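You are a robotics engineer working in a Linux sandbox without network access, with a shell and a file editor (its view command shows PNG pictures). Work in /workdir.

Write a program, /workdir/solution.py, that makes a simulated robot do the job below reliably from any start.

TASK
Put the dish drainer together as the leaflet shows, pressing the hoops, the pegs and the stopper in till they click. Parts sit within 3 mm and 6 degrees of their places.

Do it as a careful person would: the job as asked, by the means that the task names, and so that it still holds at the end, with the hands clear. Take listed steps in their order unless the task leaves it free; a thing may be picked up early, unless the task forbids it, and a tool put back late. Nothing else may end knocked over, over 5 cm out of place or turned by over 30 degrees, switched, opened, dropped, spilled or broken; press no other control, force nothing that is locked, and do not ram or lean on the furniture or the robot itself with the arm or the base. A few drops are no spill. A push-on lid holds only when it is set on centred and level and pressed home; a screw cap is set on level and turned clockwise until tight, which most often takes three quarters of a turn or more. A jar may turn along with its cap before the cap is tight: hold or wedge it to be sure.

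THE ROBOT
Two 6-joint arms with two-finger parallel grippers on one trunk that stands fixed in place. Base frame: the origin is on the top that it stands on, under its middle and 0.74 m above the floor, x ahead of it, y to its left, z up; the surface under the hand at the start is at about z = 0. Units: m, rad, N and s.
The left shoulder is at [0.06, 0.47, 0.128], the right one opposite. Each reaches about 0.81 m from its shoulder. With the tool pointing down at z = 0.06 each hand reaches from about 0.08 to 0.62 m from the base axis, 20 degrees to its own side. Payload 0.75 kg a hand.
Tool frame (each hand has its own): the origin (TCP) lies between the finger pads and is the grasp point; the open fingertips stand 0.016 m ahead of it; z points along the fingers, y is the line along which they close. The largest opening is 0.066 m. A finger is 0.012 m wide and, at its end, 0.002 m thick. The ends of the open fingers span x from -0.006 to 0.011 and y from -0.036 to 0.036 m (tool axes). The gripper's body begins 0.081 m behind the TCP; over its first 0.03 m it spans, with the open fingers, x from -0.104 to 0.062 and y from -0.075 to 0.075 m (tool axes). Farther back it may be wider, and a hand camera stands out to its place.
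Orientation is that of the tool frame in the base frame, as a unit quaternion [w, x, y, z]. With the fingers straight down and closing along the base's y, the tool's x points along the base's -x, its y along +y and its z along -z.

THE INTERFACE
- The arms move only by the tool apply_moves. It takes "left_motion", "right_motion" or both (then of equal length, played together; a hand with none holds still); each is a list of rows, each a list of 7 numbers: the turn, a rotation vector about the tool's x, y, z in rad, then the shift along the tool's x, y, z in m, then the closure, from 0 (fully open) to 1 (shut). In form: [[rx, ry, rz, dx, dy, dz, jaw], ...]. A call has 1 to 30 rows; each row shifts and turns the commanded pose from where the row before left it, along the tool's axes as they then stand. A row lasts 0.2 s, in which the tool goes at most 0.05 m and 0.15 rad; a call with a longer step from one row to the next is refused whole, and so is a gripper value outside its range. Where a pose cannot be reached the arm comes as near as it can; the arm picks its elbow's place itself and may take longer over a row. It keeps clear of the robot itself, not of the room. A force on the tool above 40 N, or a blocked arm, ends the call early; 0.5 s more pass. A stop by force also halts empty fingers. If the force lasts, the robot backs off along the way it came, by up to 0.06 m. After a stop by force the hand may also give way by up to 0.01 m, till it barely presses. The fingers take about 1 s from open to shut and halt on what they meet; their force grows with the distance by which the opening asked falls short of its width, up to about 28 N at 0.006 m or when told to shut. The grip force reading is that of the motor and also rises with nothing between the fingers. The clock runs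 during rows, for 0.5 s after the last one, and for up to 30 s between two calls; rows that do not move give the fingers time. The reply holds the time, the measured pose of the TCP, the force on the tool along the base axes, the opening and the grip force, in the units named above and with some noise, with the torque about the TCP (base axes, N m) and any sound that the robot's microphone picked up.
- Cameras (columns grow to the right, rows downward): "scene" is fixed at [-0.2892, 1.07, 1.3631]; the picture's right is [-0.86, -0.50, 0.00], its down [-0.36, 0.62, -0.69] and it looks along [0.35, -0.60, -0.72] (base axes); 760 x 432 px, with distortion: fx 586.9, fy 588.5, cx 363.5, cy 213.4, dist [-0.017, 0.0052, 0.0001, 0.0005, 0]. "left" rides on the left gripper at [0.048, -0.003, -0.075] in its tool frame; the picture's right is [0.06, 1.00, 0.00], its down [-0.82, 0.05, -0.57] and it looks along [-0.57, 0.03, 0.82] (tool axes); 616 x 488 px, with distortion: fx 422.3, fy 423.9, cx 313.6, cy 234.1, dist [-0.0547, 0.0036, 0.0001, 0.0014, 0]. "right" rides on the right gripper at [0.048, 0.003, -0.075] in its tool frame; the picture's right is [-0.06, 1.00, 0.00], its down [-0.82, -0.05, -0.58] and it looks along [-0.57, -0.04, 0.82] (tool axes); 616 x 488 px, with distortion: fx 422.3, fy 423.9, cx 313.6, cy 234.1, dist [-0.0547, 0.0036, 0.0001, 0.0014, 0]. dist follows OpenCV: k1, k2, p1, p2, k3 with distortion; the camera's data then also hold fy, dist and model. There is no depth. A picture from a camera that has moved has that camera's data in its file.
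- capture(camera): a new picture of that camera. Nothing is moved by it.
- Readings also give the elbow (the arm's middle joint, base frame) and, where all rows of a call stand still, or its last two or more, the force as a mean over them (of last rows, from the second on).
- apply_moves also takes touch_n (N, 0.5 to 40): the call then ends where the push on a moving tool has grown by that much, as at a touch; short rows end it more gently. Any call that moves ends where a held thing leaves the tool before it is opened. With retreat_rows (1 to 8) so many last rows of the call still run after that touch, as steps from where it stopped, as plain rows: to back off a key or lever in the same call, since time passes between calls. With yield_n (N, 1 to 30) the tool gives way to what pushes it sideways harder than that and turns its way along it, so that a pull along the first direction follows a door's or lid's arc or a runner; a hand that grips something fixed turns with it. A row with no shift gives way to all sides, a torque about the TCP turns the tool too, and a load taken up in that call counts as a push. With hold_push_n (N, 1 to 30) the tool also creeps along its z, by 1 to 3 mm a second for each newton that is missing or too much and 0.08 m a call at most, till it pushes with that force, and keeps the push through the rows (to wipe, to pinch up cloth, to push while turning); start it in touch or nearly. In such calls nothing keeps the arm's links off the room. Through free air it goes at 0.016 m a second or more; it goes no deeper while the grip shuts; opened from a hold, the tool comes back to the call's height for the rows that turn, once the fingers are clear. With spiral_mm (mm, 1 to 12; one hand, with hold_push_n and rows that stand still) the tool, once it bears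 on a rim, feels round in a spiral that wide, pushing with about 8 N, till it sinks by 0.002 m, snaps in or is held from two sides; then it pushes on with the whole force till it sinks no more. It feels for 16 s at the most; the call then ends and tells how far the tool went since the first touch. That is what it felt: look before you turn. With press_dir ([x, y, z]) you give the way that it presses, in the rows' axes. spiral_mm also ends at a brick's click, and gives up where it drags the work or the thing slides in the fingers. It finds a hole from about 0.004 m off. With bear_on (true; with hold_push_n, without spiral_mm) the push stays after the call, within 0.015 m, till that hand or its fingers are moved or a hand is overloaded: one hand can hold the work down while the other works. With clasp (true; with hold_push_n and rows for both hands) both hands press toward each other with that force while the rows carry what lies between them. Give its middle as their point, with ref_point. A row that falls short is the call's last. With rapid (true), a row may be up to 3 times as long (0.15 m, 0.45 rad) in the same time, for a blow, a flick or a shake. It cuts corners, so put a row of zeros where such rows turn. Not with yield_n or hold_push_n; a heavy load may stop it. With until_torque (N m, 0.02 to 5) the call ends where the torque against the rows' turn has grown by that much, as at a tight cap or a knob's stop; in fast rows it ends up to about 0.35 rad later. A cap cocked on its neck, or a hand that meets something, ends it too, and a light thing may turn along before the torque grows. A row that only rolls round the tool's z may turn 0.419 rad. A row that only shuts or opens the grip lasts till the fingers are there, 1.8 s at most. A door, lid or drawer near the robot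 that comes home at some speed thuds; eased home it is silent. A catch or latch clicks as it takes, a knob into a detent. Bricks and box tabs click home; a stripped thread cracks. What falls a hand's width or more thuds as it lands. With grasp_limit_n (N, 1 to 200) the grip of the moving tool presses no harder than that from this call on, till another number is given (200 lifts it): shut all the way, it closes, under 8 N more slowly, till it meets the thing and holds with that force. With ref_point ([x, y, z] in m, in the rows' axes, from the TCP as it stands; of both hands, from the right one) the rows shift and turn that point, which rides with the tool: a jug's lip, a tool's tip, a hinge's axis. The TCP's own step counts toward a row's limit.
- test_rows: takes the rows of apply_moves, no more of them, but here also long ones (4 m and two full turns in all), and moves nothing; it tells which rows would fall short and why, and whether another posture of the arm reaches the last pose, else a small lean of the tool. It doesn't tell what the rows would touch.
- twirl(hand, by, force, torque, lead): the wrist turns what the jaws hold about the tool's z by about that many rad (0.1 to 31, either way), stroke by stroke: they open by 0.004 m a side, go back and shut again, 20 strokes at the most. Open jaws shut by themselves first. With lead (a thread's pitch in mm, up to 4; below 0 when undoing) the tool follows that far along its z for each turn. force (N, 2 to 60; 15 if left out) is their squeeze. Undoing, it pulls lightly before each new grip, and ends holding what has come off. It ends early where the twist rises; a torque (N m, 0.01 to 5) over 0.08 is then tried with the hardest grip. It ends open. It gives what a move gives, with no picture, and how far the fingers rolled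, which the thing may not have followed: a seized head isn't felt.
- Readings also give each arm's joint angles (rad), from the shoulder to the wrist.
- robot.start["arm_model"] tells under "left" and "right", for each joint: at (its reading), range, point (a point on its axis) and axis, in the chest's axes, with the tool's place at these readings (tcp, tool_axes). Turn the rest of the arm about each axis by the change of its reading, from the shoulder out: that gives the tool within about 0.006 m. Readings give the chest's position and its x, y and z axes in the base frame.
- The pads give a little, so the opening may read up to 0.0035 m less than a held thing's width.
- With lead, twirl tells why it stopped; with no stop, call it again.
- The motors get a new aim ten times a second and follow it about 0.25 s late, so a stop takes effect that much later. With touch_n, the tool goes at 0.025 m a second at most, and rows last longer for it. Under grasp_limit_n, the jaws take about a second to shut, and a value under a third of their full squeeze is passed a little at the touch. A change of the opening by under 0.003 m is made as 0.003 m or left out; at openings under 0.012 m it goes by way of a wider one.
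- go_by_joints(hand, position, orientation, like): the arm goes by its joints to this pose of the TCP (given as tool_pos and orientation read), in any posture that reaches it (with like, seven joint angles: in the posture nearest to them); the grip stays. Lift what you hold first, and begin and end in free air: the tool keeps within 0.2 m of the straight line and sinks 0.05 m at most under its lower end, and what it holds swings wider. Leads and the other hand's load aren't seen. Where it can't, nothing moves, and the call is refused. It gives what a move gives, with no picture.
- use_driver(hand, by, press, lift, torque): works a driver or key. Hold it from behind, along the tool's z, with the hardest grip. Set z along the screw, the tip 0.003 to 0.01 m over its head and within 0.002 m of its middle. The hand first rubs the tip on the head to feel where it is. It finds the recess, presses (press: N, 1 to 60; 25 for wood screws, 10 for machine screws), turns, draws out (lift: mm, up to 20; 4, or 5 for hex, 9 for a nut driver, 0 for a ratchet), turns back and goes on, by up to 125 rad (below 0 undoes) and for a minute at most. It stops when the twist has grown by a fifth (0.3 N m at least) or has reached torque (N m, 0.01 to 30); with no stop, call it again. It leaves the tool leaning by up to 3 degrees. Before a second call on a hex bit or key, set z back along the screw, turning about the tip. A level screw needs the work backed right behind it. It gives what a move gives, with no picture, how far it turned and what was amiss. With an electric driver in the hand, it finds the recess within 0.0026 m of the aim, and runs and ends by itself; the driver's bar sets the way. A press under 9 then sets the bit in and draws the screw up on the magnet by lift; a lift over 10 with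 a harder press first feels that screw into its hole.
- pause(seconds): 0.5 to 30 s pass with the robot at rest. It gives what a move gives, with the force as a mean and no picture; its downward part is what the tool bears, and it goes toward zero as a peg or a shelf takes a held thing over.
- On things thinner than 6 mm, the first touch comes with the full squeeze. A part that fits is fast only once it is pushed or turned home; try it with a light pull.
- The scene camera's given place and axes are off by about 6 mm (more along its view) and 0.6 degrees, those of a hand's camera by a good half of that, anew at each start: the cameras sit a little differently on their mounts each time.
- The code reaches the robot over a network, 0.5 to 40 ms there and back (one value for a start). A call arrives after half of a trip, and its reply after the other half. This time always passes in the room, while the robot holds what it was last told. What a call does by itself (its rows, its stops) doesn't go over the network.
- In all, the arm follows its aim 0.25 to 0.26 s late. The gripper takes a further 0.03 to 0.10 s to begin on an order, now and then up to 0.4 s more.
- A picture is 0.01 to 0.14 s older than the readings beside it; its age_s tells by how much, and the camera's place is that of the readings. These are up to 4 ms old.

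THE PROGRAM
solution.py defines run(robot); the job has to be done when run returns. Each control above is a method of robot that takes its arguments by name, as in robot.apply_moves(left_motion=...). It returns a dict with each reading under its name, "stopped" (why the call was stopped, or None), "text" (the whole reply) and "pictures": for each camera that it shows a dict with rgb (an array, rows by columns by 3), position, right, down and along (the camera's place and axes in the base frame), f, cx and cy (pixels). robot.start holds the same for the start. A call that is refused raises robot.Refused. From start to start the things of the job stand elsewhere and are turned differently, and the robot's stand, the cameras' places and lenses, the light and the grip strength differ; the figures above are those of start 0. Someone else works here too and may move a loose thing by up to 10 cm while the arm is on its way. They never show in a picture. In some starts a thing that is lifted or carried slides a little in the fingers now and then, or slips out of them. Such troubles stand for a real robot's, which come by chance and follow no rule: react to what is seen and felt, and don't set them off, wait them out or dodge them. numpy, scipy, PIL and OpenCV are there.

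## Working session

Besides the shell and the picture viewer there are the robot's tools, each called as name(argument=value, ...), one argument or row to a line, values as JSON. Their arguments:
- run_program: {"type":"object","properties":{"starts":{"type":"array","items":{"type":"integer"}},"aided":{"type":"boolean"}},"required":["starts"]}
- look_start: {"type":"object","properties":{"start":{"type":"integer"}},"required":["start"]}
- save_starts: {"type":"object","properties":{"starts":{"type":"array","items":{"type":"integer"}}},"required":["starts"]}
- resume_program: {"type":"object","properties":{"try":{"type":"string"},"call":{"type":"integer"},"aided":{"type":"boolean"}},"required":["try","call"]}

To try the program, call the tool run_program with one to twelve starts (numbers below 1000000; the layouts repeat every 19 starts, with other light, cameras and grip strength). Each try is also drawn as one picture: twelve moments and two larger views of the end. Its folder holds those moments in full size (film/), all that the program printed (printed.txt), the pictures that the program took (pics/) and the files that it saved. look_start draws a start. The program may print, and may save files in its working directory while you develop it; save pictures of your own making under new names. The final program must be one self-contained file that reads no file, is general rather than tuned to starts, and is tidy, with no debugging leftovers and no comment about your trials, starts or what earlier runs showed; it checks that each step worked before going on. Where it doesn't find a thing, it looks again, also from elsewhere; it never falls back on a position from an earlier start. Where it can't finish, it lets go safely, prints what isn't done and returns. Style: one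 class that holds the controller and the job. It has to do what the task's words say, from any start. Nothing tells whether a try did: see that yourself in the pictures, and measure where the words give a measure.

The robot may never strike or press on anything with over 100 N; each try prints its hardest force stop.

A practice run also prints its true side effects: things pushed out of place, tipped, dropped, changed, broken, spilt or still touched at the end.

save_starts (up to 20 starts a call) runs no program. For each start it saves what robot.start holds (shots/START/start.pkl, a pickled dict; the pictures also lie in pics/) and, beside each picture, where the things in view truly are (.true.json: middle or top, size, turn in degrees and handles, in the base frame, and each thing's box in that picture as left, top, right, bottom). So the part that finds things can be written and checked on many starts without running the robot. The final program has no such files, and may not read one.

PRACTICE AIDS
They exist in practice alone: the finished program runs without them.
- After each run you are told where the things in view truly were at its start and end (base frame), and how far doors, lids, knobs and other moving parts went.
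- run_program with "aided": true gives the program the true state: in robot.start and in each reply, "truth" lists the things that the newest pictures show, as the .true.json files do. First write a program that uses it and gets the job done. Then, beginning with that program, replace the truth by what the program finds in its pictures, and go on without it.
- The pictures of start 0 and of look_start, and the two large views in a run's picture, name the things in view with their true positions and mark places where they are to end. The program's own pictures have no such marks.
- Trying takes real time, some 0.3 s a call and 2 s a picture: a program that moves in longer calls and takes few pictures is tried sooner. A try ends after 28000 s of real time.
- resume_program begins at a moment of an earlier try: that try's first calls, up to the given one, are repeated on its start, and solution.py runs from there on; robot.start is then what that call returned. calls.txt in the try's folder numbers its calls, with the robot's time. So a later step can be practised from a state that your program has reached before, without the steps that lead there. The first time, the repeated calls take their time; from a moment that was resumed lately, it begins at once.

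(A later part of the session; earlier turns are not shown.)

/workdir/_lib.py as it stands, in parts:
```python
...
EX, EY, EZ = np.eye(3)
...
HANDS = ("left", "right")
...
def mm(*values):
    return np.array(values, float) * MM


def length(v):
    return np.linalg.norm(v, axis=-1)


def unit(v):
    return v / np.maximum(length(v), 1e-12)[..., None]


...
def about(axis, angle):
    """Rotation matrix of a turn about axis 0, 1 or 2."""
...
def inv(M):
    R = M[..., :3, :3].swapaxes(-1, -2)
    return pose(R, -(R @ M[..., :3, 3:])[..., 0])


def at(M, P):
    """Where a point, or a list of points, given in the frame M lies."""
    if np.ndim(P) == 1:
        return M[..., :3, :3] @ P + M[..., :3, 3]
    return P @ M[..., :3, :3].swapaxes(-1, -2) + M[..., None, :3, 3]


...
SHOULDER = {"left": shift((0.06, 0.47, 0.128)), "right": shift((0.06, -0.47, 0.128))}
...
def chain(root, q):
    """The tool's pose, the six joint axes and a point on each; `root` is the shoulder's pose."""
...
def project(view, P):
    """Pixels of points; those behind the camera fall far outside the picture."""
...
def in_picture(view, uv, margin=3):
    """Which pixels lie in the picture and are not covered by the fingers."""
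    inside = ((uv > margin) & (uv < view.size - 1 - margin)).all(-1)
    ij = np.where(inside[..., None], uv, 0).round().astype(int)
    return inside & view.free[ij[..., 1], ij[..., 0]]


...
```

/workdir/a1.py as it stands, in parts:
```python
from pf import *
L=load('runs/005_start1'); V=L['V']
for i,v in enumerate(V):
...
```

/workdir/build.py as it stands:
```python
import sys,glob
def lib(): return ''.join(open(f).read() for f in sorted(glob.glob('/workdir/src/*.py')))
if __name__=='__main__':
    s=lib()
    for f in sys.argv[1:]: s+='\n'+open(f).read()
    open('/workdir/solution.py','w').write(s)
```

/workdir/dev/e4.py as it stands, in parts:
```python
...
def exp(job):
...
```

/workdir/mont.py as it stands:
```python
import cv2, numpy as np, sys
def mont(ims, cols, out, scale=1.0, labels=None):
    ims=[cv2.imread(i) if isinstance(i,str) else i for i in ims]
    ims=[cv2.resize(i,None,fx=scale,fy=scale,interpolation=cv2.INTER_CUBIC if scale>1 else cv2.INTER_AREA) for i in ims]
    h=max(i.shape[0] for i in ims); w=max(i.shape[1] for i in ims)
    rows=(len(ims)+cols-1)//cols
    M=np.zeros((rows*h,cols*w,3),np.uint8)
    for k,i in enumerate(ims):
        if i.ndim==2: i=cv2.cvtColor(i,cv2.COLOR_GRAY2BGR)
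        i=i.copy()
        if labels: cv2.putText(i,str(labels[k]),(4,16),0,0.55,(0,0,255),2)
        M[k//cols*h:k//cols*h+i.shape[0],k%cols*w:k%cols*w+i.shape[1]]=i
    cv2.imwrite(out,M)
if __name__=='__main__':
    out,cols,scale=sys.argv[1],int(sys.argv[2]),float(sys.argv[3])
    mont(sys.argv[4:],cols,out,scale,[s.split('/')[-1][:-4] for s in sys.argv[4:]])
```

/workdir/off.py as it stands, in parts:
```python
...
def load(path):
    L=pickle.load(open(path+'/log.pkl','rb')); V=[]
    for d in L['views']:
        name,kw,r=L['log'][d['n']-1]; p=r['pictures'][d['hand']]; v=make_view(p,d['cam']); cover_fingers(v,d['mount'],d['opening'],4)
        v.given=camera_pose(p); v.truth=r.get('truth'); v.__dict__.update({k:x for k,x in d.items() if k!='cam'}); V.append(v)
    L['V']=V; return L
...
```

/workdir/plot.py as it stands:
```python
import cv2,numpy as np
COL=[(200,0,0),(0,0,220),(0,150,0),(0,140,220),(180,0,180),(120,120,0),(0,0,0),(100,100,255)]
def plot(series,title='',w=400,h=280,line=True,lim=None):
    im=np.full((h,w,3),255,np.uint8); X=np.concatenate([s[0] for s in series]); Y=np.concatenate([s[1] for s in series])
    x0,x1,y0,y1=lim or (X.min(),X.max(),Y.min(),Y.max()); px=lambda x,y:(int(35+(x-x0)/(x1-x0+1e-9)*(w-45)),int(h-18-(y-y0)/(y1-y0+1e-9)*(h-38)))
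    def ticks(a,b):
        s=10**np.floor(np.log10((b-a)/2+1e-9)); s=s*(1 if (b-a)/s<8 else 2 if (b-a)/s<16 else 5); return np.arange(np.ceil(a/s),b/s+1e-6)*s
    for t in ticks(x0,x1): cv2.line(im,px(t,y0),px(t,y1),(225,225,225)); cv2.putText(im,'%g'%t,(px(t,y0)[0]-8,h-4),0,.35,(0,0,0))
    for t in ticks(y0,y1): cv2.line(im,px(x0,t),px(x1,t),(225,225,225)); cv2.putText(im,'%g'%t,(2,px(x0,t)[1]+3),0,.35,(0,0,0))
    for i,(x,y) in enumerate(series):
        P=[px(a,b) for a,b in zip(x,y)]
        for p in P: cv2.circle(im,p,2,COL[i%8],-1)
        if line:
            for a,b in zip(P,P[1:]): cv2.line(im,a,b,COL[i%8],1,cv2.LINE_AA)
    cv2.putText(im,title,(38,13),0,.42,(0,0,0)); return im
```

run_program(
  starts=[0,1],
  aided=true,
)

```text
start 0: the program ran to its end; ended at 193 s after 205 calls; force stops 0; side effects: none; picture: runs/007_start0/film.png
truly, at the start (base frame, m): drainer base middle [0.387, 0.067, 0.018], turned -94.0 degrees; cutlery holder middle [0.324, -0.41, 0.054], turned 9.0 degrees; cutlery divider middle [0.343, -0.31, 0.066], turned -90.0 degrees; cutlery holder middle [0.445, -0.321, 0.057], turned 139.0 degrees; cutlery divider middle [0.273, -0.31, 0.066], turned -90.0 degrees; tall plate hoop middle [0.492, 0.39, 0.07], turned -8.0 degrees; tall plate hoop middle [0.448, 0.397, 0.07], turned -8.0 degrees; tall plate hoop middle [0.403, 0.403, 0.07], turned -8.0 degrees; low plate hoop middle [0.359, 0.409, 0.05], turned -8.0 degrees; low plate hoop middle [0.314, 0.415, 0.05], turned -8.0 degrees; low plate hoop middle [0.269, 0.422, 0.05], turned -8.0 degrees; low plate hoop middle [0.225, 0.428, 0.05], turned -8.0 degrees; glass peg middle [0.263, -0.187, 0.062], turned -90.0 degrees; glass peg middle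 [0.318, -0.187, 0.062], turned -90.0 degrees; glass peg middle [0.373, -0.187, 0.062], turned -90.0 degrees; glass peg middle [0.428, -0.187, 0.062], turned -90.0 degrees
truly, at the end (base frame, m): drainer base middle [0.387, 0.067, 0.018], turned -94.0 degrees; cutlery holder middle [0.324, -0.41, 0.054], turned 9.0 degrees; cutlery divider middle [0.343, -0.31, 0.066], turned -90.0 degrees; cutlery holder middle [0.445, -0.321, 0.057], turned 139.0 degrees; cutlery divider middle [0.273, -0.31, 0.066], turned -90.0 degrees; tall plate hoop middle [0.492, 0.39, 0.07], turned -8.0 degrees; tall plate hoop middle [0.448, 0.397, 0.07], turned -8.0 degrees; tall plate hoop middle [0.403, 0.403, 0.07], turned -8.0 degrees; low plate hoop middle [0.359, 0.409, 0.05], turned -8.0 degrees; low plate hoop middle [0.314, 0.415, 0.05], turned -8.0 degrees; low plate hoop middle [0.269, 0.422, 0.05], turned -8.0 degrees; low plate hoop middle [0.225, 0.428, 0.05], turned -8.0 degrees; glass peg middle [0.263, -0.187, 0.062], turned -90.0 degrees; glass peg middle [0.318, -0.187, 0.062], turned -90.0 degrees; glass peg middle [0.373, -0.187, 0.062], turned -90.0 degrees; glass peg middle [0.428, -0.187, 0.062], turned -90.0 degrees
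t: 0.0
left_tool_pos: [0.3205, 0.1511, 0.2401]
left_orientation: [-0.004, -0.001, 1.0, 0.004]
left_wrist_force: [-0.3, -0.1, 0.2]
left_ft_torque: [0.01, 0.04, 0.01]
left_opening: 0.066
left_finger_force: 0.0
left_joint angles: [0.885, 0.194, 0.0, 1.281, 0.002, 1.681, 0.885]
left_elbow: [0.133, 0.3799, 0.411]
right_tool_pos: [0.3286, -0.1326, 0.2397]
right_orientation: [-0.004, -0.001, 1.0, -0.006]
right_wrist_force: [-0.6, -0.2, 0.0]
right_ft_torque: [-0.05, -0.01, 0.04]
right_opening: 0.066
right_finger_force: 0.0
right_joint angles: [0.901, 0.265, 0.0, 1.18, -0.002, 1.71, 0.897]
right_elbow: [0.1449, -0.363, 0.402]
chest position: [0.0002, 0.0, 0.128]
chest axes: [[1.0, 0.0004, 0.0], [-0.0004, 1.0, 0.0], [0.0, 0.0, 1.0]]
every row is in reach
left hand would fall short: row 1 (row 1: the arm is stretched; short by 0.851 m and 0.0 rad; no clear posture reaches the last pose from here)
t: 1.6
left_tool_pos: [0.3208, 0.1501, 0.2388]
left_orientation: [-0.004, 0.0, 1.0, 0.003]
left_wrist_force: [-1.3, 1.0, -0.2]
left_ft_torque: [-0.18, -0.17, -0.01]
left_opening: 0.066
left_finger_force: 0.1
left_joint angles: [0.885, 0.194, 0.0, 1.286, 0.002, 1.674, 0.885]
left_elbow: [0.133, 0.3799, 0.411]
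right_tool_pos: [0.3281, -0.1323, 0.2398]
right_orientation: [-0.004, -0.001, 1.0, -0.005]
right_wrist_force: [-0.6, 1.5, 1.4]
right_ft_torque: [-0.13, 0.0, -0.03]
right_opening: 0.066
right_finger_force: 0.0
right_joint angles: [0.901, 0.265, 0.0, 1.18, 0.0, 1.71, 0.899]
right_elbow: [0.1449, -0.363, 0.402]
chest position: [0.0002, 0.0, 0.128]
chest axes: [[1.0, 0.0, 0.0], [0.0, 1.0, 0.0], [0.0, 0.0, 1.0]]

start 1: the program ran to its end; ended at 194 s after 205 calls; force stops 0; side effects: none; picture: runs/007_start1/film.png
truly, at the start (base frame, m): drainer base middle [0.271, 0.025, 0.018], turned 175.0 degrees; cutlery holder middle [0.443, -0.321, 0.057], turned -129.0 degrees; cutlery divider middle [0.296, -0.375, 0.066], turned -89.0 degrees; cutlery holder middle [0.467, -0.41, 0.057], turned 98.0 degrees; cutlery divider middle [0.226, -0.376, 0.066], turned -89.0 degrees; tall plate hoop middle [0.449, 0.324, 0.07], turned 4.0 degrees; tall plate hoop middle [0.404, 0.321, 0.07], turned 4.0 degrees; tall plate hoop middle [0.359, 0.317, 0.07], turned 4.0 degrees; low plate hoop middle [0.315, 0.314, 0.05], turned 4.0 degrees; low plate hoop middle [0.27, 0.31, 0.05], turned 4.0 degrees; low plate hoop middle [0.225, 0.307, 0.05], turned 4.0 degrees; low plate hoop middle [0.18, 0.304, 0.05], turned 4.0 degrees; glass peg middle [0.213, -0.254, 0.062], turned -89.0 degrees; glass peg middle [0.268, -0.252, 0.062], turned -89.0 degrees; glass peg middle [0.323, -0.251, 0.062], turned -89.0 degrees; glass peg middle [0.378, -0.25, 0.062], turned -89.0 degrees
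truly, at the end (base frame, m): drainer base middle [0.271, 0.025, 0.018], turned 175.0 degrees; cutlery holder middle [0.443, -0.321, 0.057], turned -129.0 degrees; cutlery divider middle [0.296, -0.375, 0.066], turned -89.0 degrees; cutlery holder middle [0.467, -0.41, 0.057], turned 98.0 degrees; cutlery divider middle [0.226, -0.376, 0.066], turned -89.0 degrees; tall plate hoop middle [0.449, 0.324, 0.07], turned 4.0 degrees; tall plate hoop middle [0.404, 0.321, 0.07], turned 4.0 degrees; tall plate hoop middle [0.359, 0.317, 0.07], turned 4.0 degrees; low plate hoop middle [0.315, 0.314, 0.05], turned 4.0 degrees; low plate hoop middle [0.27, 0.31, 0.05], turned 4.0 degrees; low plate hoop middle [0.225, 0.307, 0.05], turned 4.0 degrees; low plate hoop middle [0.18, 0.304, 0.05], turned 4.0 degrees; glass peg middle [0.213, -0.254, 0.062], turned -89.0 degrees; glass peg middle [0.268, -0.252, 0.062], turned -89.0 degrees; glass peg middle [0.323, -0.251, 0.062], turned -89.0 degrees; glass peg middle [0.378, -0.25, 0.062], turned -89.0 degrees
t: 0.0
left_tool_pos: [0.3281, 0.1334, 0.24]
left_orientation: [-0.004, 0.0, 1.0, 0.006]
left_wrist_force: [-0.1, -0.6, 0.5]
left_ft_torque: [-0.05, -0.02, 0.02]
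left_opening: 0.066
left_finger_force: 0.0
left_joint angles: [0.897, 0.265, 0.0, 1.18, 0.0, 1.712, 0.897]
left_elbow: [0.145, 0.3638, 0.4022]
right_tool_pos: [0.3135, -0.1652, 0.2834]
right_orientation: [-0.003, -0.001, 1.0, -0.004]
right_wrist_force: [0.1, 0.4, 0.5]
right_ft_torque: [-0.01, 0.01, 0.04]
right_opening: 0.066
right_finger_force: 0.1
right_joint angles: [0.876, 0.159, 0.0, 1.182, 0.002, 1.812, 0.874]
right_elbow: [0.128, -0.3879, 0.415]
chest position: [-0.0001, 0.0, 0.128]
chest axes: [[1.0, 0.0004, 0.0], [-0.0004, 1.0, 0.0], [0.0, 0.0, 1.0]]
every row is in reach
left hand would fall short: row 1 (row 1: the arm is stretched; short by 0.874 m and 0.0 rad; no clear posture reaches the last pose from here)
t: 2.1
left_tool_pos: [0.3283, 0.1335, 0.2387]
left_orientation: [-0.005, 0.0, 1.0, 0.007]
left_wrist_force: [-4.0, 5.4, -2.7]
left_ft_torque: [-0.23, -0.09, -0.01]
left_opening: 0.066
left_finger_force: 0.1
left_joint angles: [0.897, 0.265, 0.0, 1.185, 0.0, 1.71, 0.897]
left_elbow: [0.145, 0.3638, 0.4022]
right_tool_pos: [0.3138, -0.1649, 0.2834]
right_orientation: [-0.003, -0.001, 1.0, -0.003]
right_wrist_force: [1.5, 1.2, 2.6]
right_ft_torque: [-0.15, 0.1, 0.03]
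right_opening: 0.066
right_finger_force: 0.1
right_joint angles: [0.876, 0.159, 0.0, 1.182, 0.002, 1.81, 0.874]
right_elbow: [0.128, -0.3879, 0.415]
chest position: [-0.0001, 0.0, 0.128]
chest axes: [[1.0, 0.0, 0.0], [0.0, 1.0, 0.0], [0.0, 0.0, 1.0]]
```

```bash
cd /workdir && cat > a4.py <<'E'
from off import *
from plot import plot
ims=[]
for k,h in ((0,0),(0,1),(1,1)):
  D=pickle.load(open(f'runs/007_start{k}/data.pkl','rb')); L=pickle.load(open(f'runs/007_start{k}/log.pkl','rb'))['log'][4:]
  for j in (3,4,0,2):
    I=[i for i,r in enumerate(D) if r[0]=='j%d'%j]; a=np.array([D[i][2][h][0] for i in I]); ja=np.array([L[i][2][HANDS[h]+'_joint angles'] for i in I])[:,[0,1,3,4,5,6]]*(np.array([-1,1,1,-1,1,-1]) if h==0 else np.array([1,1,1,1,1,1]))
    t=np.arange(len(I)); a0=a[-1]
    ims.append(plot([(t,(ja[:,m]-a0[m])*1e3-(np.mean(ja[:,m]-a0[m])*1e3 if m==1 else 0)) for m in range(6)]+[(t,(a[:,j]-a0[j])*1e3)],f'start{k} {HANDS[h]} j{j} (blue0 red1 green2 orange3 mag4 teal5)',450,420))
mont(ims,4,'v/a.png')
E
python3 a4.py
```

```text
(no output)
```

View /workdir/v/a.png

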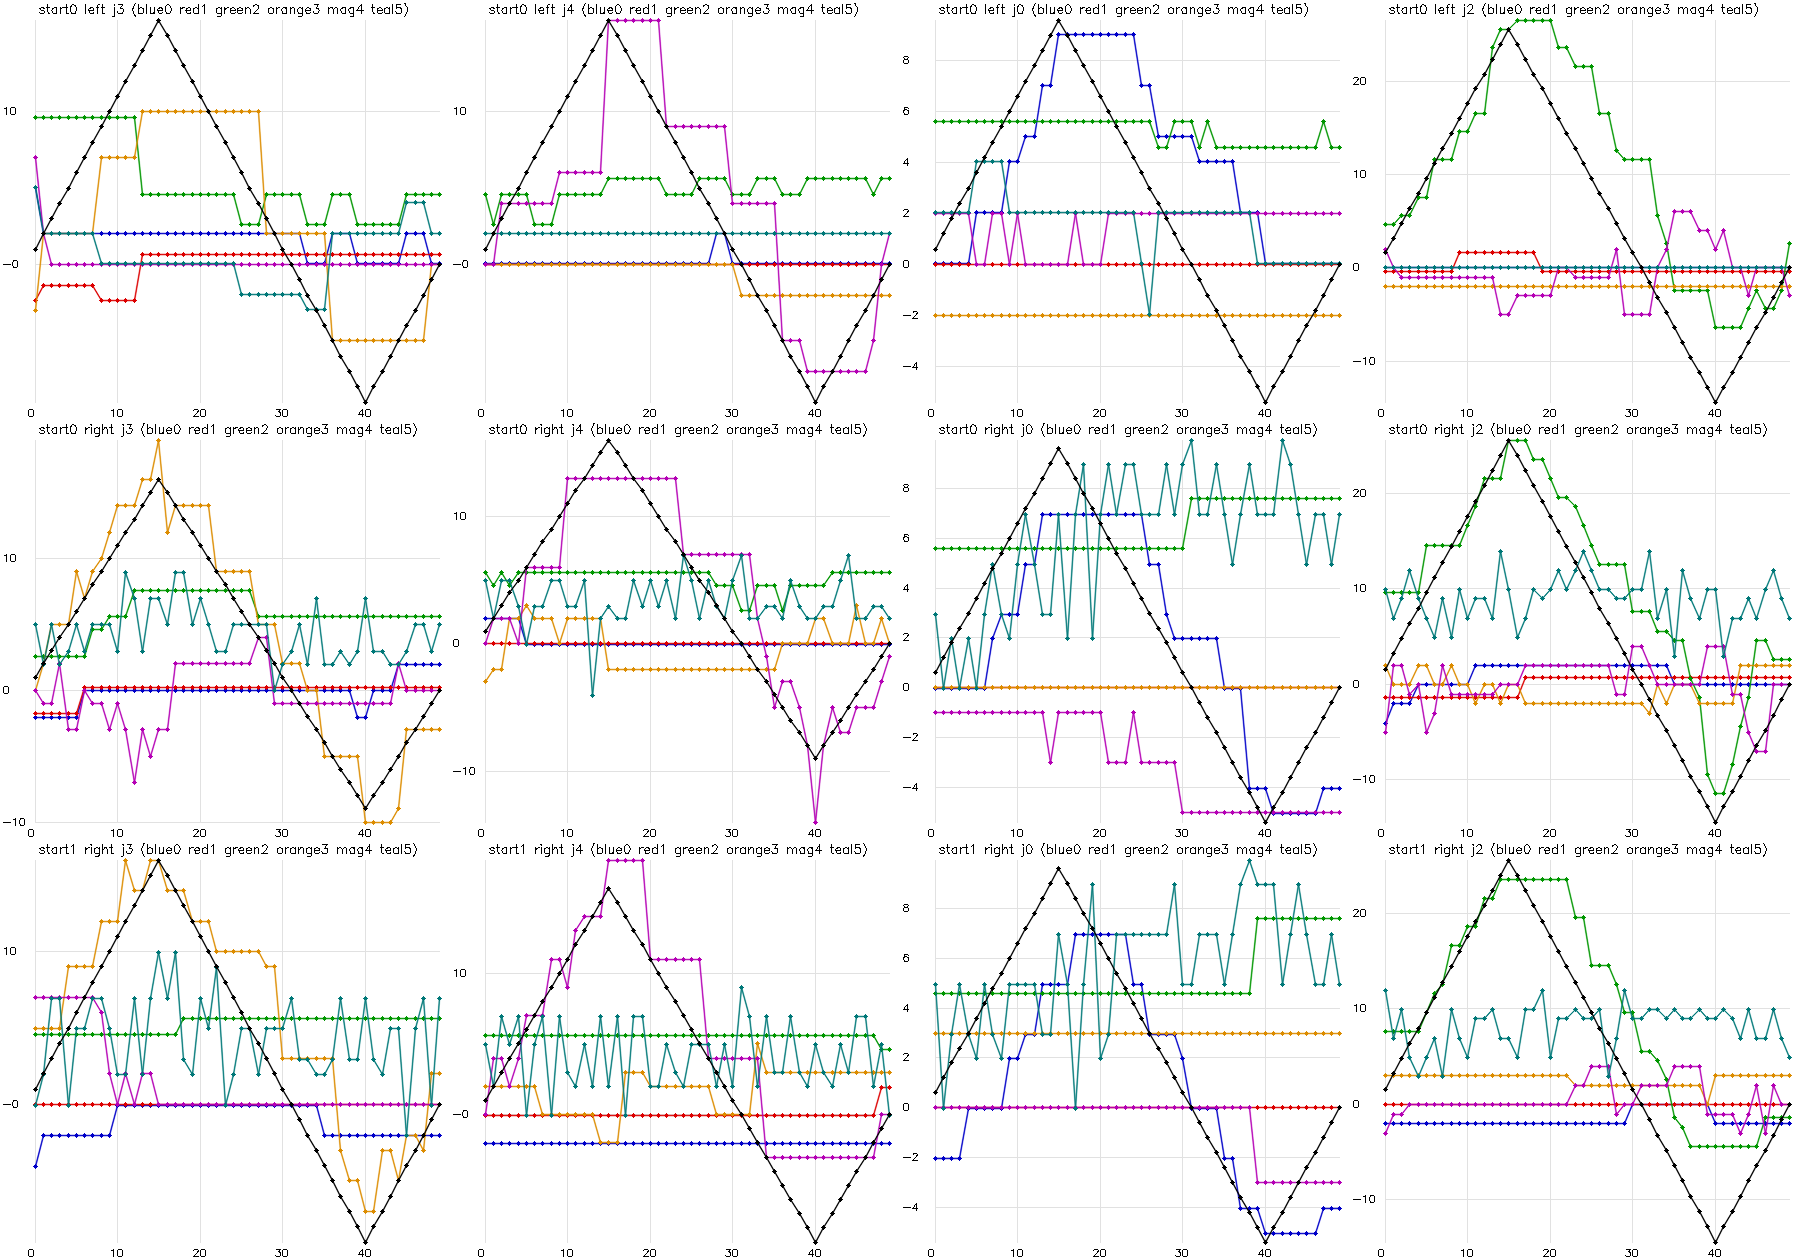

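```bash
cd /workdir && cat > a5.py <<'E'
from off import *
np.set_printoptions(precision=1,suppress=True,linewidth=220,formatter={'float':lambda x:'%6.1f'%x})
k=int(sys.argv[1]); h=int(sys.argv[2]); hand=HANDS[h]
D=pickle.load(open(f'runs/007_start{k}/data.pkl','rb')); L=pickle.load(open(f'runs/007_start{k}/log.pkl','rb'))['log'][4:]
for tag in sys.argv[3:]:
  a0=None
  for d,(name,kw,r) in zip(D,L):
    if d[0]==tag:
        aim,q,W=d[2][h]; ja=np.array(r[hand+'_joint angles'])[[0,1,3,4,5,6]]*(np.array([-1,1,1,-1,1,-1]) if h==0 else 1); P=np.array(r[hand+'_tool_pos']); El=np.array(r[hand+'_elbow'])
        if a0 is None: a0,j0,q0,P0,E0=aim,ja,q,P,El; R=about(2,q[0])
        print('%5.1f'%((aim-a0).sum()*1e3),'|',(ja-j0)*1e3,'|',(P-P0)@R*1e3,'|',(El-E0)@R*1e3,'|',W[:3]@R,W[3:]@R*10)
E
python3 a5.py 0 0 j0 j4; python3 - <<'E'
import pickle,numpy as np
L=pickle.load(open('/workdir/runs/006_start0/log.pkl','rb'))['log'][2:]
ja=np.array([r['left_joint angles'] for _,_,r in L])[:,[0,1,3,4,5,6]]
T=np.arange(1.2,2.5,.0002)*1e-3
for j in range(6):
    z=np.abs(np.exp(2j*np.pi*ja[:,j][:,None]/T).mean(0)); print(j,T[z.argmax()]*1e3,z.max())
E
```

```text
  0.0 | [   0.0    0.0    0.0    0.0    0.0    0.0] | [   0.0    0.0    0.0] | [   0.0    0.0    0.0] | [  -8.1   -0.1   -2.7] [  -0.6   -1.3    0.0]
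  0.6 | [   0.0    0.0    0.0    0.0    0.0    0.0] | [   0.0    0.0    0.0] | [   0.0    0.0    0.0] | [  -6.1   -1.3   -3.0] [  -0.2   -1.7    0.3]
  1.2 | [   0.0    0.0    0.0    0.0    0.0    0.0] | [  -0.1    0.1    0.0] | [   0.0    0.0    0.0] | [  -5.5   -0.4   -0.6] [  -0.2    0.0    0.1]
  1.8 | [   0.0    0.0    0.0    0.0    0.0    0.0] | [  -0.1    0.1    0.0] | [   0.0    0.0    0.0] | [  -8.0   -0.4   -4.3] [  -0.1   -1.7    0.1]
  2.4 | [   0.0    0.0    0.0    0.0    0.0    0.0] | [  -0.1    0.1    0.0] | [   0.0    0.0    0.0] | [  -7.9   -1.0   -3.3] [  -0.1   -1.9    0.1]
  3.0 | [   2.0    0.0    0.0    0.0   -2.0    2.0] | [  -0.1    0.6    0.0] | [  -1.0    0.6   -0.1] | [  -8.3   -1.1   -3.6] [   0.3   -2.0    0.0]
  3.6 | [   2.0    0.0    0.0    0.0   -2.0    2.0] | [  -0.0    0.6    0.0] | [  -1.0    0.6   -0.1] | [  -8.7    0.3   -3.5] [  -0.0   -2.3    0.1]
  4.2 | [   2.0    0.0    0.0    0.0    0.0    2.0] | [  -0.0    0.6    0.0] | [  -1.0    0.6   -0.1] | [  -8.2   -0.0   -3.2] [  -0.4   -1.7    0.0]
  4.8 | [   2.0    0.0    0.0    0.0    0.0    2.0] | [  -0.0    0.6    0.0] | [  -1.0    0.6   -0.1] | [  -9.1   -0.3   -3.9] [   0.3   -2.2    0.3]
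  5.4 | [   4.0    0.0    0.0    0.0   -2.0    0.0] | [  -0.0    1.5    0.2] | [  -1.0    0.6   -0.1] | [  -6.1   -0.3   -2.9] [   0.2   -0.5   -0.2]
  6.0 | [   4.0    0.0    0.0    0.0    0.0    0.0] | [  -0.0    1.5    0.2] | [  -1.0    0.6   -0.1] | [  -6.0   -0.2   -1.9] [   0.3   -0.7    0.2]
  6.6 | [   5.0    0.0    0.0    0.0   -2.0    0.0] | [   0.2    2.3    0.0] | [  -0.4    1.2   -0.1] | [  -6.7   -1.1   -1.2] [   0.5   -1.0    0.1]
  7.2 | [   5.0    0.0    0.0    0.0   -2.0    0.0] | [   0.2    2.3    0.0] | [  -0.4    1.2   -0.1] | [  -5.7   -1.3   -1.9] [   0.4   -1.0    0.1]
  7.8 | [   7.0    0.0    0.0    0.0   -2.0    0.0] | [  -0.0    3.1    0.1] | [  -0.4    1.2   -0.1] | [  -6.1   -0.6   -2.2] [   0.2   -0.8    0.0]
  8.4 | [   7.0    0.0    0.0    0.0   -2.0    0.0] | [  -0.0    3.1    0.1] | [  -0.4    1.2   -0.1] | [  -6.4   -0.1   -1.9] [   0.2   -0.6    0.1]
  9.0 | [   9.0    0.0    0.0    0.0   -2.0    0.0] | [  -0.1    3.7    0.1] | [  -0.4    1.2   -0.1] | [  -6.2    0.5   -3.0] [   0.3   -0.7    0.1]
  8.4 | [   9.0    0.0    0.0    0.0   -2.0    0.0] | [  -0.1    3.7    0.1] | [  -0.4    1.2   -0.1] | [  -5.9   -0.9   -2.2] [   0.1   -0.9    0.4]
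  7.8 | [   9.0    0.0    0.0    0.0    0.0    0.0] | [   0.0    3.7    0.2] | [  -0.4    1.2   -0.1] | [   1.9   -0.3    1.8] [   0.5    1.0    0.2]
  7.2 | [   9.0    0.0    0.0    0.0   -2.0    0.0] | [  -0.1    3.7    0.1] | [  -0.4    1.2   -0.1] | [  -5.4   -1.1   -1.7] [   0.2   -0.5    0.1]
  6.6 | [   9.0    0.0    0.0    0.0   -2.0    0.0] | [  -0.1    3.7    0.1] | [  -0.4    1.2   -0.1] | [  -4.6    0.4   -1.8] [   0.2   -0.2    0.1]
  6.0 | [   9.0    0.0    0.0    0.0   -2.0    0.0] | [  -0.1    3.7    0.1] | [  -0.4    1.2   -0.1] | [  -4.0    0.0   -0.7] [   0.8   -0.4    0.0]
  5.4 | [   9.0    0.0    0.0    0.0    0.0    0.0] | [   0.0    3.7    0.1] | [  -0.4    1.2   -0.1] | [  -4.5    1.0   -0.3] [   0.4   -0.5   -0.4]
  4.8 | [   9.0    0.0    0.0    0.0    0.0    0.0] | [   0.0    3.7    0.1] | [  -0.4    1.2   -0.1] | [  -4.3    0.6   -1.4] [   0.2   -0.3   -0.1]
  4.2 | [   9.0    0.0    0.0    0.0    0.0    0.0] | [   0.0    3.7    0.1] | [  -0.4    1.2   -0.1] | [  -4.5   -0.3   -1.2] [   0.3   -0.3    0.0]
  3.6 | [   9.0    0.0    0.0    0.0    0.0    0.0] | [   0.0    3.7    0.1] | [  -0.4    1.2   -0.1] | [  -4.7    0.1   -0.7] [   0.4   -0.3   -0.4]
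  3.0 | [   7.0    0.0    0.0    0.0    0.0   -2.0] | [   0.1    3.4    0.1] | [  -0.4    1.2   -0.1] | [  -3.9    0.7   -1.2] [   0.2   -0.2   -0.3]
  2.4 | [   7.0    0.0    0.0    0.0    0.0   -4.0] | [   0.1    3.0    0.1] | [  -0.4    1.2   -0.1] | [  -3.4    0.6   -1.6] [   0.6   -0.3   -0.1]
  1.8 | [   5.0    0.0   -1.0    0.0    0.0    0.0] | [   0.1    2.7    0.1] | [  -0.4    1.2   -0.1] | [  -4.1    0.3   -0.1] [   0.6   -0.5   -0.1]
  1.2 | [   5.0    0.0   -1.0    0.0    0.0    0.0] | [   0.1    2.7    0.1] | [  -0.4    1.2   -0.1] | [  -4.1    0.6   -1.0] [   0.2   -0.6    0.4]
  0.6 | [   5.0    0.0    0.0    0.0    0.0    0.0] | [   0.1    2.1    0.1] | [  -0.4    1.2   -0.1] | [ -10.2   -0.6   -4.8] [   0.5   -1.4    0.3]
  0.0 | [   5.0    0.0    0.0    0.0    0.0    0.0] | [   0.1    2.1    0.1] | [  -0.4    1.2   -0.1] | [ -10.3    0.3   -3.9] [   0.4   -1.2   -0.1]
 -0.6 | [   5.0    0.0    0.0    0.0    0.0    0.0] | [   0.1    2.1    0.1] | [  -0.4    1.2   -0.1] | [ -10.2    0.7   -4.3] [   0.2   -1.6   -0.2]
 -1.2 | [   4.0    0.0   -1.0    0.0    0.0    0.0] | [   0.1    1.7    0.1] | [  -0.8    0.6   -0.1] | [  -5.9   -0.2   -1.4] [   0.1    0.7    0.2]
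 -1.8 | [   4.0    0.0    0.0    0.0    0.0    0.0] | [  -0.1    1.2    0.0] | [  -0.8    0.6   -0.1] | [ -10.0    0.2   -4.0] [   0.4   -1.4    0.4]
 -2.4 | [   4.0    0.0   -1.0    0.0    0.0    0.0] | [  -0.1    0.8    0.0] | [  -0.8    0.6   -0.1] | [  -6.7   -0.1   -1.5] [   0.6    0.2    0.2]
 -3.0 | [   4.0    0.0   -1.0    0.0    0.0    0.0] | [  -0.1    0.8    0.0] | [  -0.8    0.6   -0.1] | [  -6.8    0.6   -2.9] [   0.1    0.0   -0.3]
 -3.6 | [   4.0    0.0   -1.0    0.0    0.0    0.0] | [  -0.1    0.8    0.0] | [  -0.8    0.6   -0.1] | [  -6.2   -0.5   -1.7] [   0.2    0.6    0.2]
 -4.2 | [   2.0    0.0   -1.0    0.0    0.0    0.0] | [  -0.0    0.5    0.0] | [   0.1   -0.1    0.1] | [  -7.0    1.5   -3.0] [   0.4    0.8   -0.1]
 -4.8 | [   2.0    0.0   -1.0    0.0    0.0    0.0] | [   0.4    0.3    0.3] | [   0.1   -0.1    0.1] | [  -0.7    0.5    1.5] [   0.4    1.9    0.3]
 -5.4 | [   2.0    0.0   -1.0    0.0    0.0   -2.0] | [   0.3    0.1    0.3] | [   0.1   -0.1    0.1] | [  -0.4    0.4    1.4] [   0.3    1.8    0.2]
 -6.0 | [   0.0    0.0   -1.0    0.0    0.0   -2.0] | [   0.4   -0.2    0.2] | [   0.1   -0.1    0.1] | [  -6.5    0.1   -2.8] [   0.3    0.5   -0.1]
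 -5.4 | [   0.0    0.0   -1.0    0.0    0.0   -2.0] | [   0.4   -0.2    0.2] | [   0.1   -0.1    0.1] | [  -7.4    0.3   -2.4] [   0.3    0.3   -0.4]
 -4.8 | [   0.0    0.0   -1.0    0.0    0.0   -2.0] | [   0.1   -0.4    0.1] | [   0.1   -0.1    0.1] | [  -7.1    0.9   -1.9] [   0.0    0.7   -0.3]
 -4.2 | [   0.0    0.0   -1.0    0.0    0.0   -2.0] | [   0.1   -0.4    0.1] | [   0.1   -0.1    0.1] | [  -7.3    0.6   -1.2] [   0.5    0.6    0.0]
 -3.6 | [   0.0    0.0   -1.0    0.0    0.0   -2.0] | [   0.1   -0.4    0.1] | [   0.1   -0.1    0.1] | [ -12.2    0.6   -5.0] [   0.5   -1.8   -0.3]
 -3.0 | [   0.0    0.0   -1.0    0.0    0.0   -2.0] | [   0.1   -0.4    0.1] | [   0.1   -0.1    0.1] | [ -11.4   -0.5   -5.6] [   0.5   -1.4   -0.2]
 -2.4 | [   0.0    0.0   -1.0    0.0    0.0   -2.0] | [   0.1   -0.4    0.1] | [   0.1   -0.1    0.1] | [ -10.9    0.2   -4.9] [   0.4   -1.7   -0.2]
 -1.8 | [   0.0    0.0    0.0    0.0    0.0   -2.0] | [  -0.0   -0.4    0.1] | [   0.1   -0.1    0.1] | [ -11.7    0.1   -4.8] [   0.2   -2.0    0.0]
 -1.2 | [   0.0    0.0   -1.0    0.0    0.0   -2.0] | [   0.1   -0.4    0.1] | [   0.1   -0.1    0.1] | [  -4.6    0.3   -1.7] [   0.7   -0.5    0.1]
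 -0.6 | [   0.0    0.0   -1.0    0.0    0.0   -2.0] | [   0.1   -0.4    0.1] | [   0.1   -0.1    0.1] | [  -4.3    0.4   -0.4] [   0.0   -0.3   -0.1]
  0.0 | [   0.0    0.0    0.0    0.0    0.0    0.0] | [   0.0    0.0    0.0] | [   0.0    0.0    0.0] | [  -1.3    0.8    0.8] [   1.0    1.5    0.2]
  1.0 | [   0.0    0.0   -2.0    0.0    0.0    0.0] | [   0.1    0.0    0.1] | [   0.0    0.0    0.0] | [   4.7   -1.1    4.5] [   0.4    2.4    0.3]
  2.0 | [   0.0    0.0    0.0    0.0    4.0    0.0] | [  -0.6    0.0    0.0] | [   0.0    0.0    0.0] | [  -8.8    0.0   -2.5] [   0.3   -2.8   -0.3]
  3.0 | [   0.0    0.0    0.0    0.0    4.0    0.0] | [  -0.9   -0.0    0.0] | [  -0.8    0.6    0.0] | [  -8.8   -0.3   -3.6] [   0.3   -2.3   -0.2]
  4.0 | [   0.0    0.0    0.0    0.0    4.0    0.0] | [  -0.9   -0.0    0.0] | [  -0.8    0.6    0.0] | [  -9.2   -0.8   -3.5] [   0.3   -2.5    0.1]
  5.0 | [   0.0    0.0    0.0    0.0    4.0    0.0] | [  -0.9   -0.0    0.0] | [   0.3    0.0    0.0] | [  -7.5   -0.5   -2.6] [  -0.1   -2.2   -0.1]
  6.0 | [   0.0    0.0   -2.0    0.0    4.0    0.0] | [  -0.8   -0.1    0.1] | [   0.3    0.0    0.0] | [  -1.8   -0.2    0.6] [   0.0   -1.0   -0.3]
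  7.0 | [   0.0    0.0   -2.0    0.0    4.0    0.0] | [  -0.8   -0.1    0.1] | [   0.3    0.0    0.0] | [  -0.5    0.7    0.6] [   0.3   -0.8   -0.4]
  8.0 | [   0.0    0.0   -2.0    0.0    4.0    0.0] | [  -0.8   -0.1    0.1] | [   0.3    0.0    0.0] | [   4.3    0.4    3.2] [   0.1    0.2    0.0]
  9.0 | [   0.0    0.0    0.0    0.0    6.0    0.0] | [  -1.1   -0.0    0.1] | [   0.3    0.0    0.0] | [  -1.8    0.9   -0.3] [   0.3   -2.5    0.3]
 10.0 | [   0.0    0.0    0.0    0.0    6.0    0.0] | [  -1.1   -0.0    0.1] | [   0.3    0.0    0.0] | [  -2.1    0.1    0.6] [   0.4   -2.6   -0.1]
 11.0 | [   0.0    0.0    0.0    0.0    6.0    0.0] | [  -1.1   -0.0    0.1] | [   0.3    0.0    0.0] | [  -2.0   -1.3   -0.1] [   0.5   -2.3   -0.2]
 12.0 | [   0.0    0.0    0.0    0.0    6.0    0.0] | [  -1.1   -0.0    0.1] | [   0.3    0.0    0.0] | [   0.2   -0.3    1.0] [   0.1   -2.1   -0.1]
 13.0 | [   0.0    0.0    0.0    0.0    6.0    0.0] | [  -1.1   -0.0    0.1] | [   0.3    0.0    0.0] | [   0.1    0.1    1.0] [   0.1   -1.8   -0.3]
 14.0 | [   0.0    0.0    0.0    0.0    6.0    0.0] | [  -1.1   -0.0    0.1] | [   0.3    0.0    0.0] | [   0.8   -0.3    0.2] [  -0.1   -2.2   -0.1]
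 15.0 | [   0.0    0.0    1.0    0.0   16.0    0.0] | [  -3.9   -0.1   -0.2] | [   0.3    0.0    0.0] | [  -9.5    0.1   -3.1] [  -0.2   -2.2   -0.2]
 14.0 | [   0.0    0.0    1.0    0.0   16.0    0.0] | [  -3.9   -0.1   -0.2] | [   0.3    0.0    0.0] | [  -9.1   -0.2   -3.8] [  -0.3   -2.8    0.0]
 13.0 | [   0.0    0.0    1.0    0.0   16.0    0.0] | [  -3.9   -0.1   -0.1] | [   0.3    0.0    0.0] | [  -5.0   -0.1   -1.9] [   0.5   -0.1    0.2]
 12.0 | [   0.0    0.0    1.0    0.0   16.0    0.0] | [  -3.9   -0.1   -0.2] | [   0.3    0.0    0.0] | [  -8.7    0.2   -2.6] [   0.4    0.6   -0.1]
 11.0 | [   0.0    0.0    1.0    0.0   16.0    0.0] | [  -3.9   -0.1   -0.2] | [   0.3    0.0    0.0] | [  -8.9   -0.8   -1.6] [   0.4    0.2   -0.3]
 10.0 | [   0.0    0.0    1.0    0.0   16.0    0.0] | [  -3.9   -0.1   -0.2] | [   0.3    0.0    0.0] | [  -9.0   -0.4   -3.2] [   0.3    0.1   -0.1]
  9.0 | [   0.0    0.0    1.0    0.0   16.0    0.0] | [  -3.9   -0.1   -0.2] | [   0.3    0.0    0.0] | [  -7.0    0.2   -1.8] [   0.4    0.6   -0.1]
  8.0 | [   0.0    0.0    0.0    0.0    9.0    0.0] | [  -2.3   -0.3   -0.4] | [   0.3    0.0    0.0] | [  -1.8   -0.7    1.5] [   0.6    2.8   -0.2]
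  7.0 | [   0.0    0.0    0.0    0.0    9.0    0.0] | [  -2.3   -0.3   -0.4] | [   0.3    0.0    0.0] | [  -1.6   -0.6    0.4] [   0.7    2.4   -0.2]
  6.0 | [   0.0    0.0    0.0    0.0    9.0    0.0] | [  -2.3   -0.3   -0.4] | [   0.3    0.0    0.0] | [  -1.4   -0.1    0.4] [   0.5    3.1    0.0]
  5.0 | [   0.0    0.0    0.0    0.0    9.0    0.0] | [  -2.3   -0.3   -0.4] | [   0.3    0.0    0.0] | [  -1.6    1.0    1.2] [   0.2    2.5   -0.1]
  4.0 | [   0.0    0.0    1.0    0.0    9.0    0.0] | [  -2.3   -0.3   -0.4] | [   0.3    0.0    0.0] | [  -4.8    0.1   -0.1] [  -0.0    1.7   -0.3]
  3.0 | [   0.0    0.0    1.0    0.0    9.0    0.0] | [  -2.3   -0.3   -0.4] | [   0.3    0.0    0.0] | [  -4.5    1.0   -0.9] [   0.3    1.8   -0.1]
  2.0 | [   2.0    0.0    1.0    0.0    9.0    0.0] | [  -2.3   -0.3   -0.7] | [   0.3    0.0    0.0] | [ -11.9   -0.5   -4.4] [   0.7    0.5   -0.2]
  1.0 | [   2.0    0.0    1.0    0.0    9.0    0.0] | [  -2.3   -0.3   -0.7] | [   0.3    0.0    0.0] | [ -12.6   -0.1   -4.9] [   0.6    0.7    0.0]
  0.0 | [   0.0    0.0    0.0    0.0    4.0    0.0] | [  -1.1   -0.1   -0.5] | [   0.3    0.0    0.0] | [  -1.7    0.7    0.4] [   0.4    2.5    0.3]
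 -1.0 | [   0.0    0.0    0.0   -2.0    4.0    0.0] | [  -1.1   -0.1   -0.5] | [   0.3    0.0    0.0] | [  -1.5   -0.4    1.3] [   0.5    2.1   -0.2]
 -2.0 | [   0.0    0.0    0.0   -2.0    4.0    0.0] | [  -1.1   -0.1   -0.5] | [   0.3    0.0    0.0] | [  -1.6   -0.3    1.5] [   0.6    2.8   -0.2]
 -3.0 | [   0.0    0.0    1.0   -2.0    4.0    0.0] | [  -1.1   -0.1   -0.5] | [   0.3    0.0    0.0] | [  -5.9   -0.2   -0.7] [   0.5    1.6   -0.3]
 -4.0 | [   0.0    0.0    1.0   -2.0    4.0    0.0] | [  -1.1   -0.1   -0.5] | [   0.3    0.0    0.0] | [  -6.3   -1.1   -0.3] [   0.5    1.5   -0.1]
 -5.0 | [   0.0    0.0    1.0   -2.0    4.0    0.0] | [  -1.1   -0.1   -0.5] | [   0.3    0.0    0.0] | [  -4.7    0.4   -1.3] [   0.5    2.1   -0.4]
 -6.0 | [   0.0    0.0    0.0   -2.0   -5.0    0.0] | [   0.8   -0.2   -0.5] | [   0.3    0.0    0.0] | [   3.3   -0.4    3.3] [   0.0    2.8   -0.5]
 -7.0 | [   0.0    0.0    0.0   -2.0   -5.0    0.0] | [   0.8   -0.2   -0.5] | [   0.3    0.0    0.0] | [   2.5   -0.9    2.8] [   0.6    2.4    0.1]
 -8.0 | [   0.0    0.0    0.0   -2.0   -5.0    0.0] | [   0.8   -0.2   -0.5] | [   0.3    0.0    0.0] | [   2.6   -0.4    3.3] [   0.5    2.7    0.0]
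 -9.0 | [   0.0    0.0    1.0   -2.0   -7.0    0.0] | [   0.8   -0.3   -0.5] | [   0.3    0.0    0.0] | [  -5.7   -0.8   -1.3] [   0.5   -0.5    0.0]
-10.0 | [   0.0    0.0    1.0   -2.0   -7.0    0.0] | [   0.8   -0.3   -0.5] | [   0.3    0.0    0.0] | [  -6.1   -1.4   -2.0] [   0.4   -0.1    0.2]
 -9.0 | [   0.0    0.0    1.0   -2.0   -7.0    0.0] | [   0.8   -0.3   -0.5] | [   0.3    0.0    0.0] | [  -5.9    0.0   -1.5] [   0.6   -0.7    0.1]
 -8.0 | [   0.0    0.0    1.0   -2.0   -7.0    0.0] | [   0.8   -0.2   -0.5] | [   0.3    0.0    0.0] | [  -5.7    0.0   -1.5] [   0.6   -0.5    0.0]
 -7.0 | [   0.0    0.0    1.0   -2.0   -7.0    0.0] | [   0.8   -0.2   -0.5] | [   0.3    0.0    0.0] | [  -5.0   -0.4   -1.2] [   1.1   -0.4    0.3]
 -6.0 | [   0.0    0.0    1.0   -2.0   -7.0    0.0] | [   0.8   -0.2   -0.5] | [   0.3    0.0    0.0] | [  -5.5   -0.4   -2.1] [   0.5   -0.3   -0.2]
 -5.0 | [   0.0    0.0    1.0   -2.0   -7.0    0.0] | [   0.8   -0.2   -0.5] | [   0.3    0.0    0.0] | [  -5.2    0.8   -0.6] [   0.1   -0.1    0.1]
 -4.0 | [   0.0    0.0    1.0   -2.0   -7.0    0.0] | [   0.8   -0.2   -0.5] | [   0.3    0.0    0.0] | [  -4.9    0.0   -2.1] [   0.7   -0.6    0.0]
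 -3.0 | [   0.0    0.0    0.0   -2.0   -5.0    0.0] | [   0.8   -0.2   -0.5] | [   0.3    0.0    0.0] | [   1.9   -0.9    1.9] [   0.5    1.2    0.3]
 -2.0 | [   0.0    0.0    1.0   -2.0    0.0    0.0] | [  -0.6   -0.3   -0.7] | [   0.3    0.0    0.0] | [ -10.9   -0.5   -4.5] [   0.0   -2.6   -0.1]
 -1.0 | [   0.0    0.0    1.0   -2.0    2.0    0.0] | [  -0.7   -0.3   -0.7] | [   0.3    0.0    0.0] | [ -11.2   -0.2   -4.5] [   0.3   -2.5   -0.1]
0 1.7465999999999398 0.5708302928444895
1 2.3423999999998744 0.6035493103850496
2 2.3419999999998744 0.5630282755404251
3 2.3381999999998744 0.5560880843219445
4 2.340999999999874 0.5126942150673528
5 1.74499999999994 0.5644993252390981
```

```bash
cd /workdir && cat > a6.py <<'E'
from pf import *
out=[]
for run in ('runs/005_start0','runs/005_start1'):
    L=load(run); V=L['V']
    for i,v in enumerate(V):
        o=1-HANDS.index(v.hand); T=v.tools[o]; P=at(T,mm(0,0,-85,0,70,-85,0,-70,-85,50,0,-85,-80,0,-100).reshape(-1,3)); uv=project(v,P); ok=in_picture(v,uv)
        if ok.sum()>=4 and length(P[0]-v.cam[:3,3])<.4:
            e=unit(at(inv(T),v.cam[:3,3])-mm(0,0,-85)); print(run,i,v.hand,e,'%.2f'%length(P[0]-v.cam[:3,3]),ok.sum(),v.openings[o])
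            im=cv2.resize((255*(v.rgb[:,:,::-1]/255.)**.55).astype(np.uint8),None,fx=1,fy=1)
            out.append(im)
mont(out[:12],3,'v/a.png',1,list(range(12)))
E
OMP_NUM_THREADS=1 python3 a6.py
```

```text
runs/005_start1 34 right [-0.4  -0.87 -0.28] 0.20 5 0.011
runs/005_start1 39 right [-0.95  0.16  0.26] 0.19 4 0.0025
```

View /workdir/v/a.png

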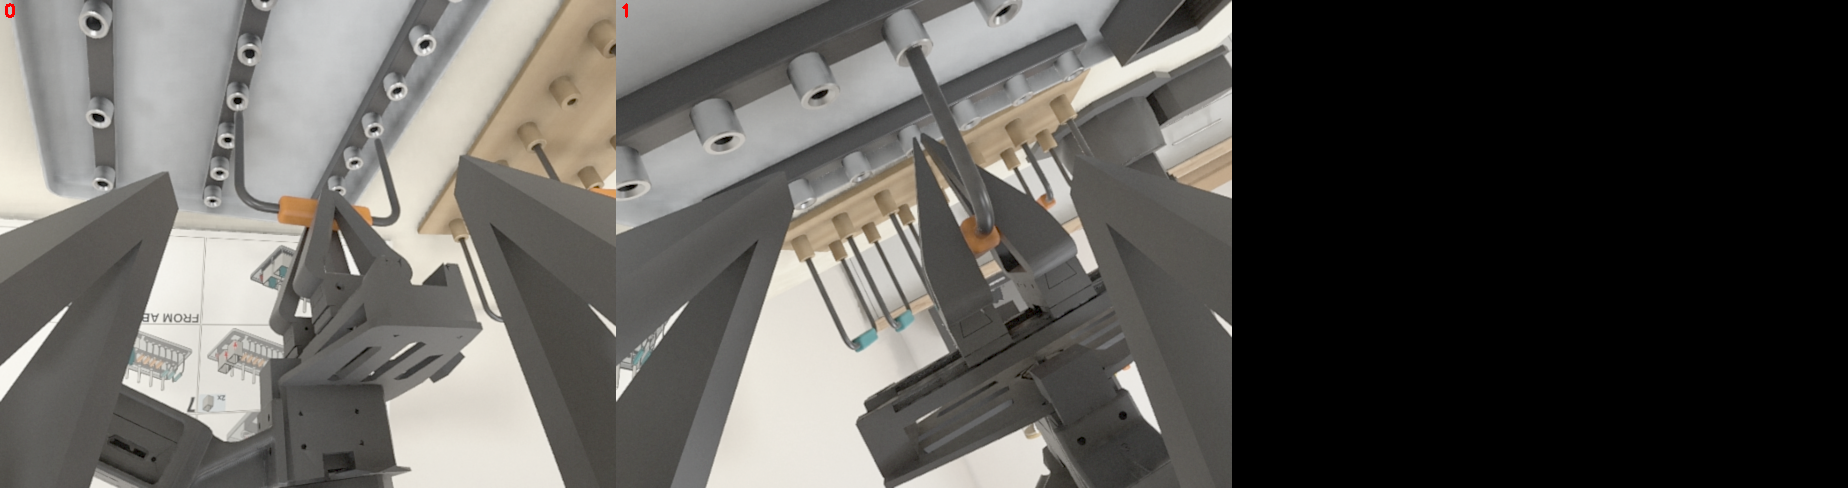

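```bash
cd /workdir && cat > a7.py <<'E'
from off import *
from plot import plot
rows=[]
for p in ('003_start0','003_start1','004_start0','004_start1','005_start0','005_start1'):
    try: L=pickle.load(open(f'runs/{p}/log.pkl','rb'))
    except Exception as e: print(p,'none'); continue
    for m in L.get('moves',[]):
        n,hand,q0,q,aim,aims=m[:6]; tag=m[6] if len(m)>6 else ''
        if L['log'][n-1][2]['stopped']: break
        if 'press' in tag or len(aims)<5: continue
        d=aims[-1]-aims[-5]; mono=(np.abs(np.sign(np.diff(aims[-5:-1],axis=0)).sum(0))==3)&(np.abs(d)>.006)&(np.abs(q-q0)>.01)
        T,ax,sp=chain(SHOULDER[hand],q); rad=about(2,q[0])[:,0]
        rows.append((p,hand,q-aim,np.sign(d)*mono,(sp[2]-sp[0])@rad,(sp[3]-sp[0])@rad,(T[:3,3]-sp[0])@rad,np.cross(T[:3,3]-sp[3],-EZ)@ax.T))
print(len(rows))
E=np.array([r[2] for r in rows])*1e3; S=np.array([r[3] for r in rows]); el,wr,tc=(np.array([r[k] for r in rows]) for k in (4,5,6)); hd=np.array([r[7] for r in rows])
ims=[]
for j,x in ((0,wr),(1,(el+wr+tc)/3),(2,(wr+tc)/2-el),(3,hd[:,3]),(4,hd[:,4]),(5,wr)):
    ims.append(plot([(x[S[:,j]==s],E[S[:,j]==s,j]) for s in (1,-1)],f'j{j}',560,400,False))
    for s in (1,-1):
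        m=S[:,j]==s; A=np.c_[np.ones(m.sum()),x[m]]; c=np.linalg.lstsq(A,E[m,j],rcond=None)[0]; print(j,s,m.sum(),c,'res %.1f'%(A@c-E[m,j]).std())
        if j in(1,2): A=np.c_[np.ones(m.sum()),el[m],wr[m]-el[m],tc[m]-wr[m]]; c=np.linalg.lstsq(A,E[m,j],rcond=None)[0]; print('    ',c,'res %.1f'%(A@c-E[m,j]).std())
mont(ims,3,'v/a.png')
E
ls runs; OMP_NUM_THREADS=1 python3 a7.py; python3 - <<'E'
import pickle
L=pickle.load(open('/workdir/runs/005_start1/log.pkl','rb')); r=L['log'][167][2]; print([k for k in r]); print(r.get('heard'))
E
```

```text
002_start0
003_start6
004_start0
004_start6
005_start0
005_start1
006_start0
006_start1
006_start2
007_start0
007_start1
003_start0 none
003_start1 none
004_start1 none
218
0 1 71 [-0.84 -5.65] res 3.0
0 -1 78 [0.49 3.92] res 2.6
1 1 91 [-7.8  32.88] res 3.7
     [-25.93  34.05  85.67   1.85] res 3.4
1 -1 79 [10.16 85.19] res 2.7
     [ 9.23 86.01 60.47 23.51] res 2.7
2 1 104 [  2.7  -16.75] res 5.2
     [ 24.29 -15.7  -89.61  -5.34] res 4.9
2 -1 77 [12.99  2.7 ] res 4.2
     [ 28.09 -14.31 -44.86   1.59] res 4.0
3 1 67 [-1.57 39.38] res 5.3
3 -1 72 [ 2.49 37.07] res 4.2
4 1 76 [-2.81 40.9 ] res 3.2
4 -1 109 [ 4.26 19.76] res 3.8
5 1 91 [-4.12 -0.8 ] res 5.5
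5 -1 81 [ 5.13 -6.35] res 4.9
['stopped', 'text', 't', 'left_tool_pos', 'left_orientation', 'left_wrist_force', 'left_mean force', 'left_ft_torque', 'left_opening', 'left_finger_force', 'left_joint angles', 'left_elbow', 'right_tool_pos', 'right_orientation', 'right_wrist_force', 'right_mean force', 'right_ft_torque', 'right_opening', 'right_finger_force', 'right_joint angles', 'right_elbow', "right joints allow a turn about the tool's z of", 'chest position', 'chest axes', 'heard', 'truth']
snap
```

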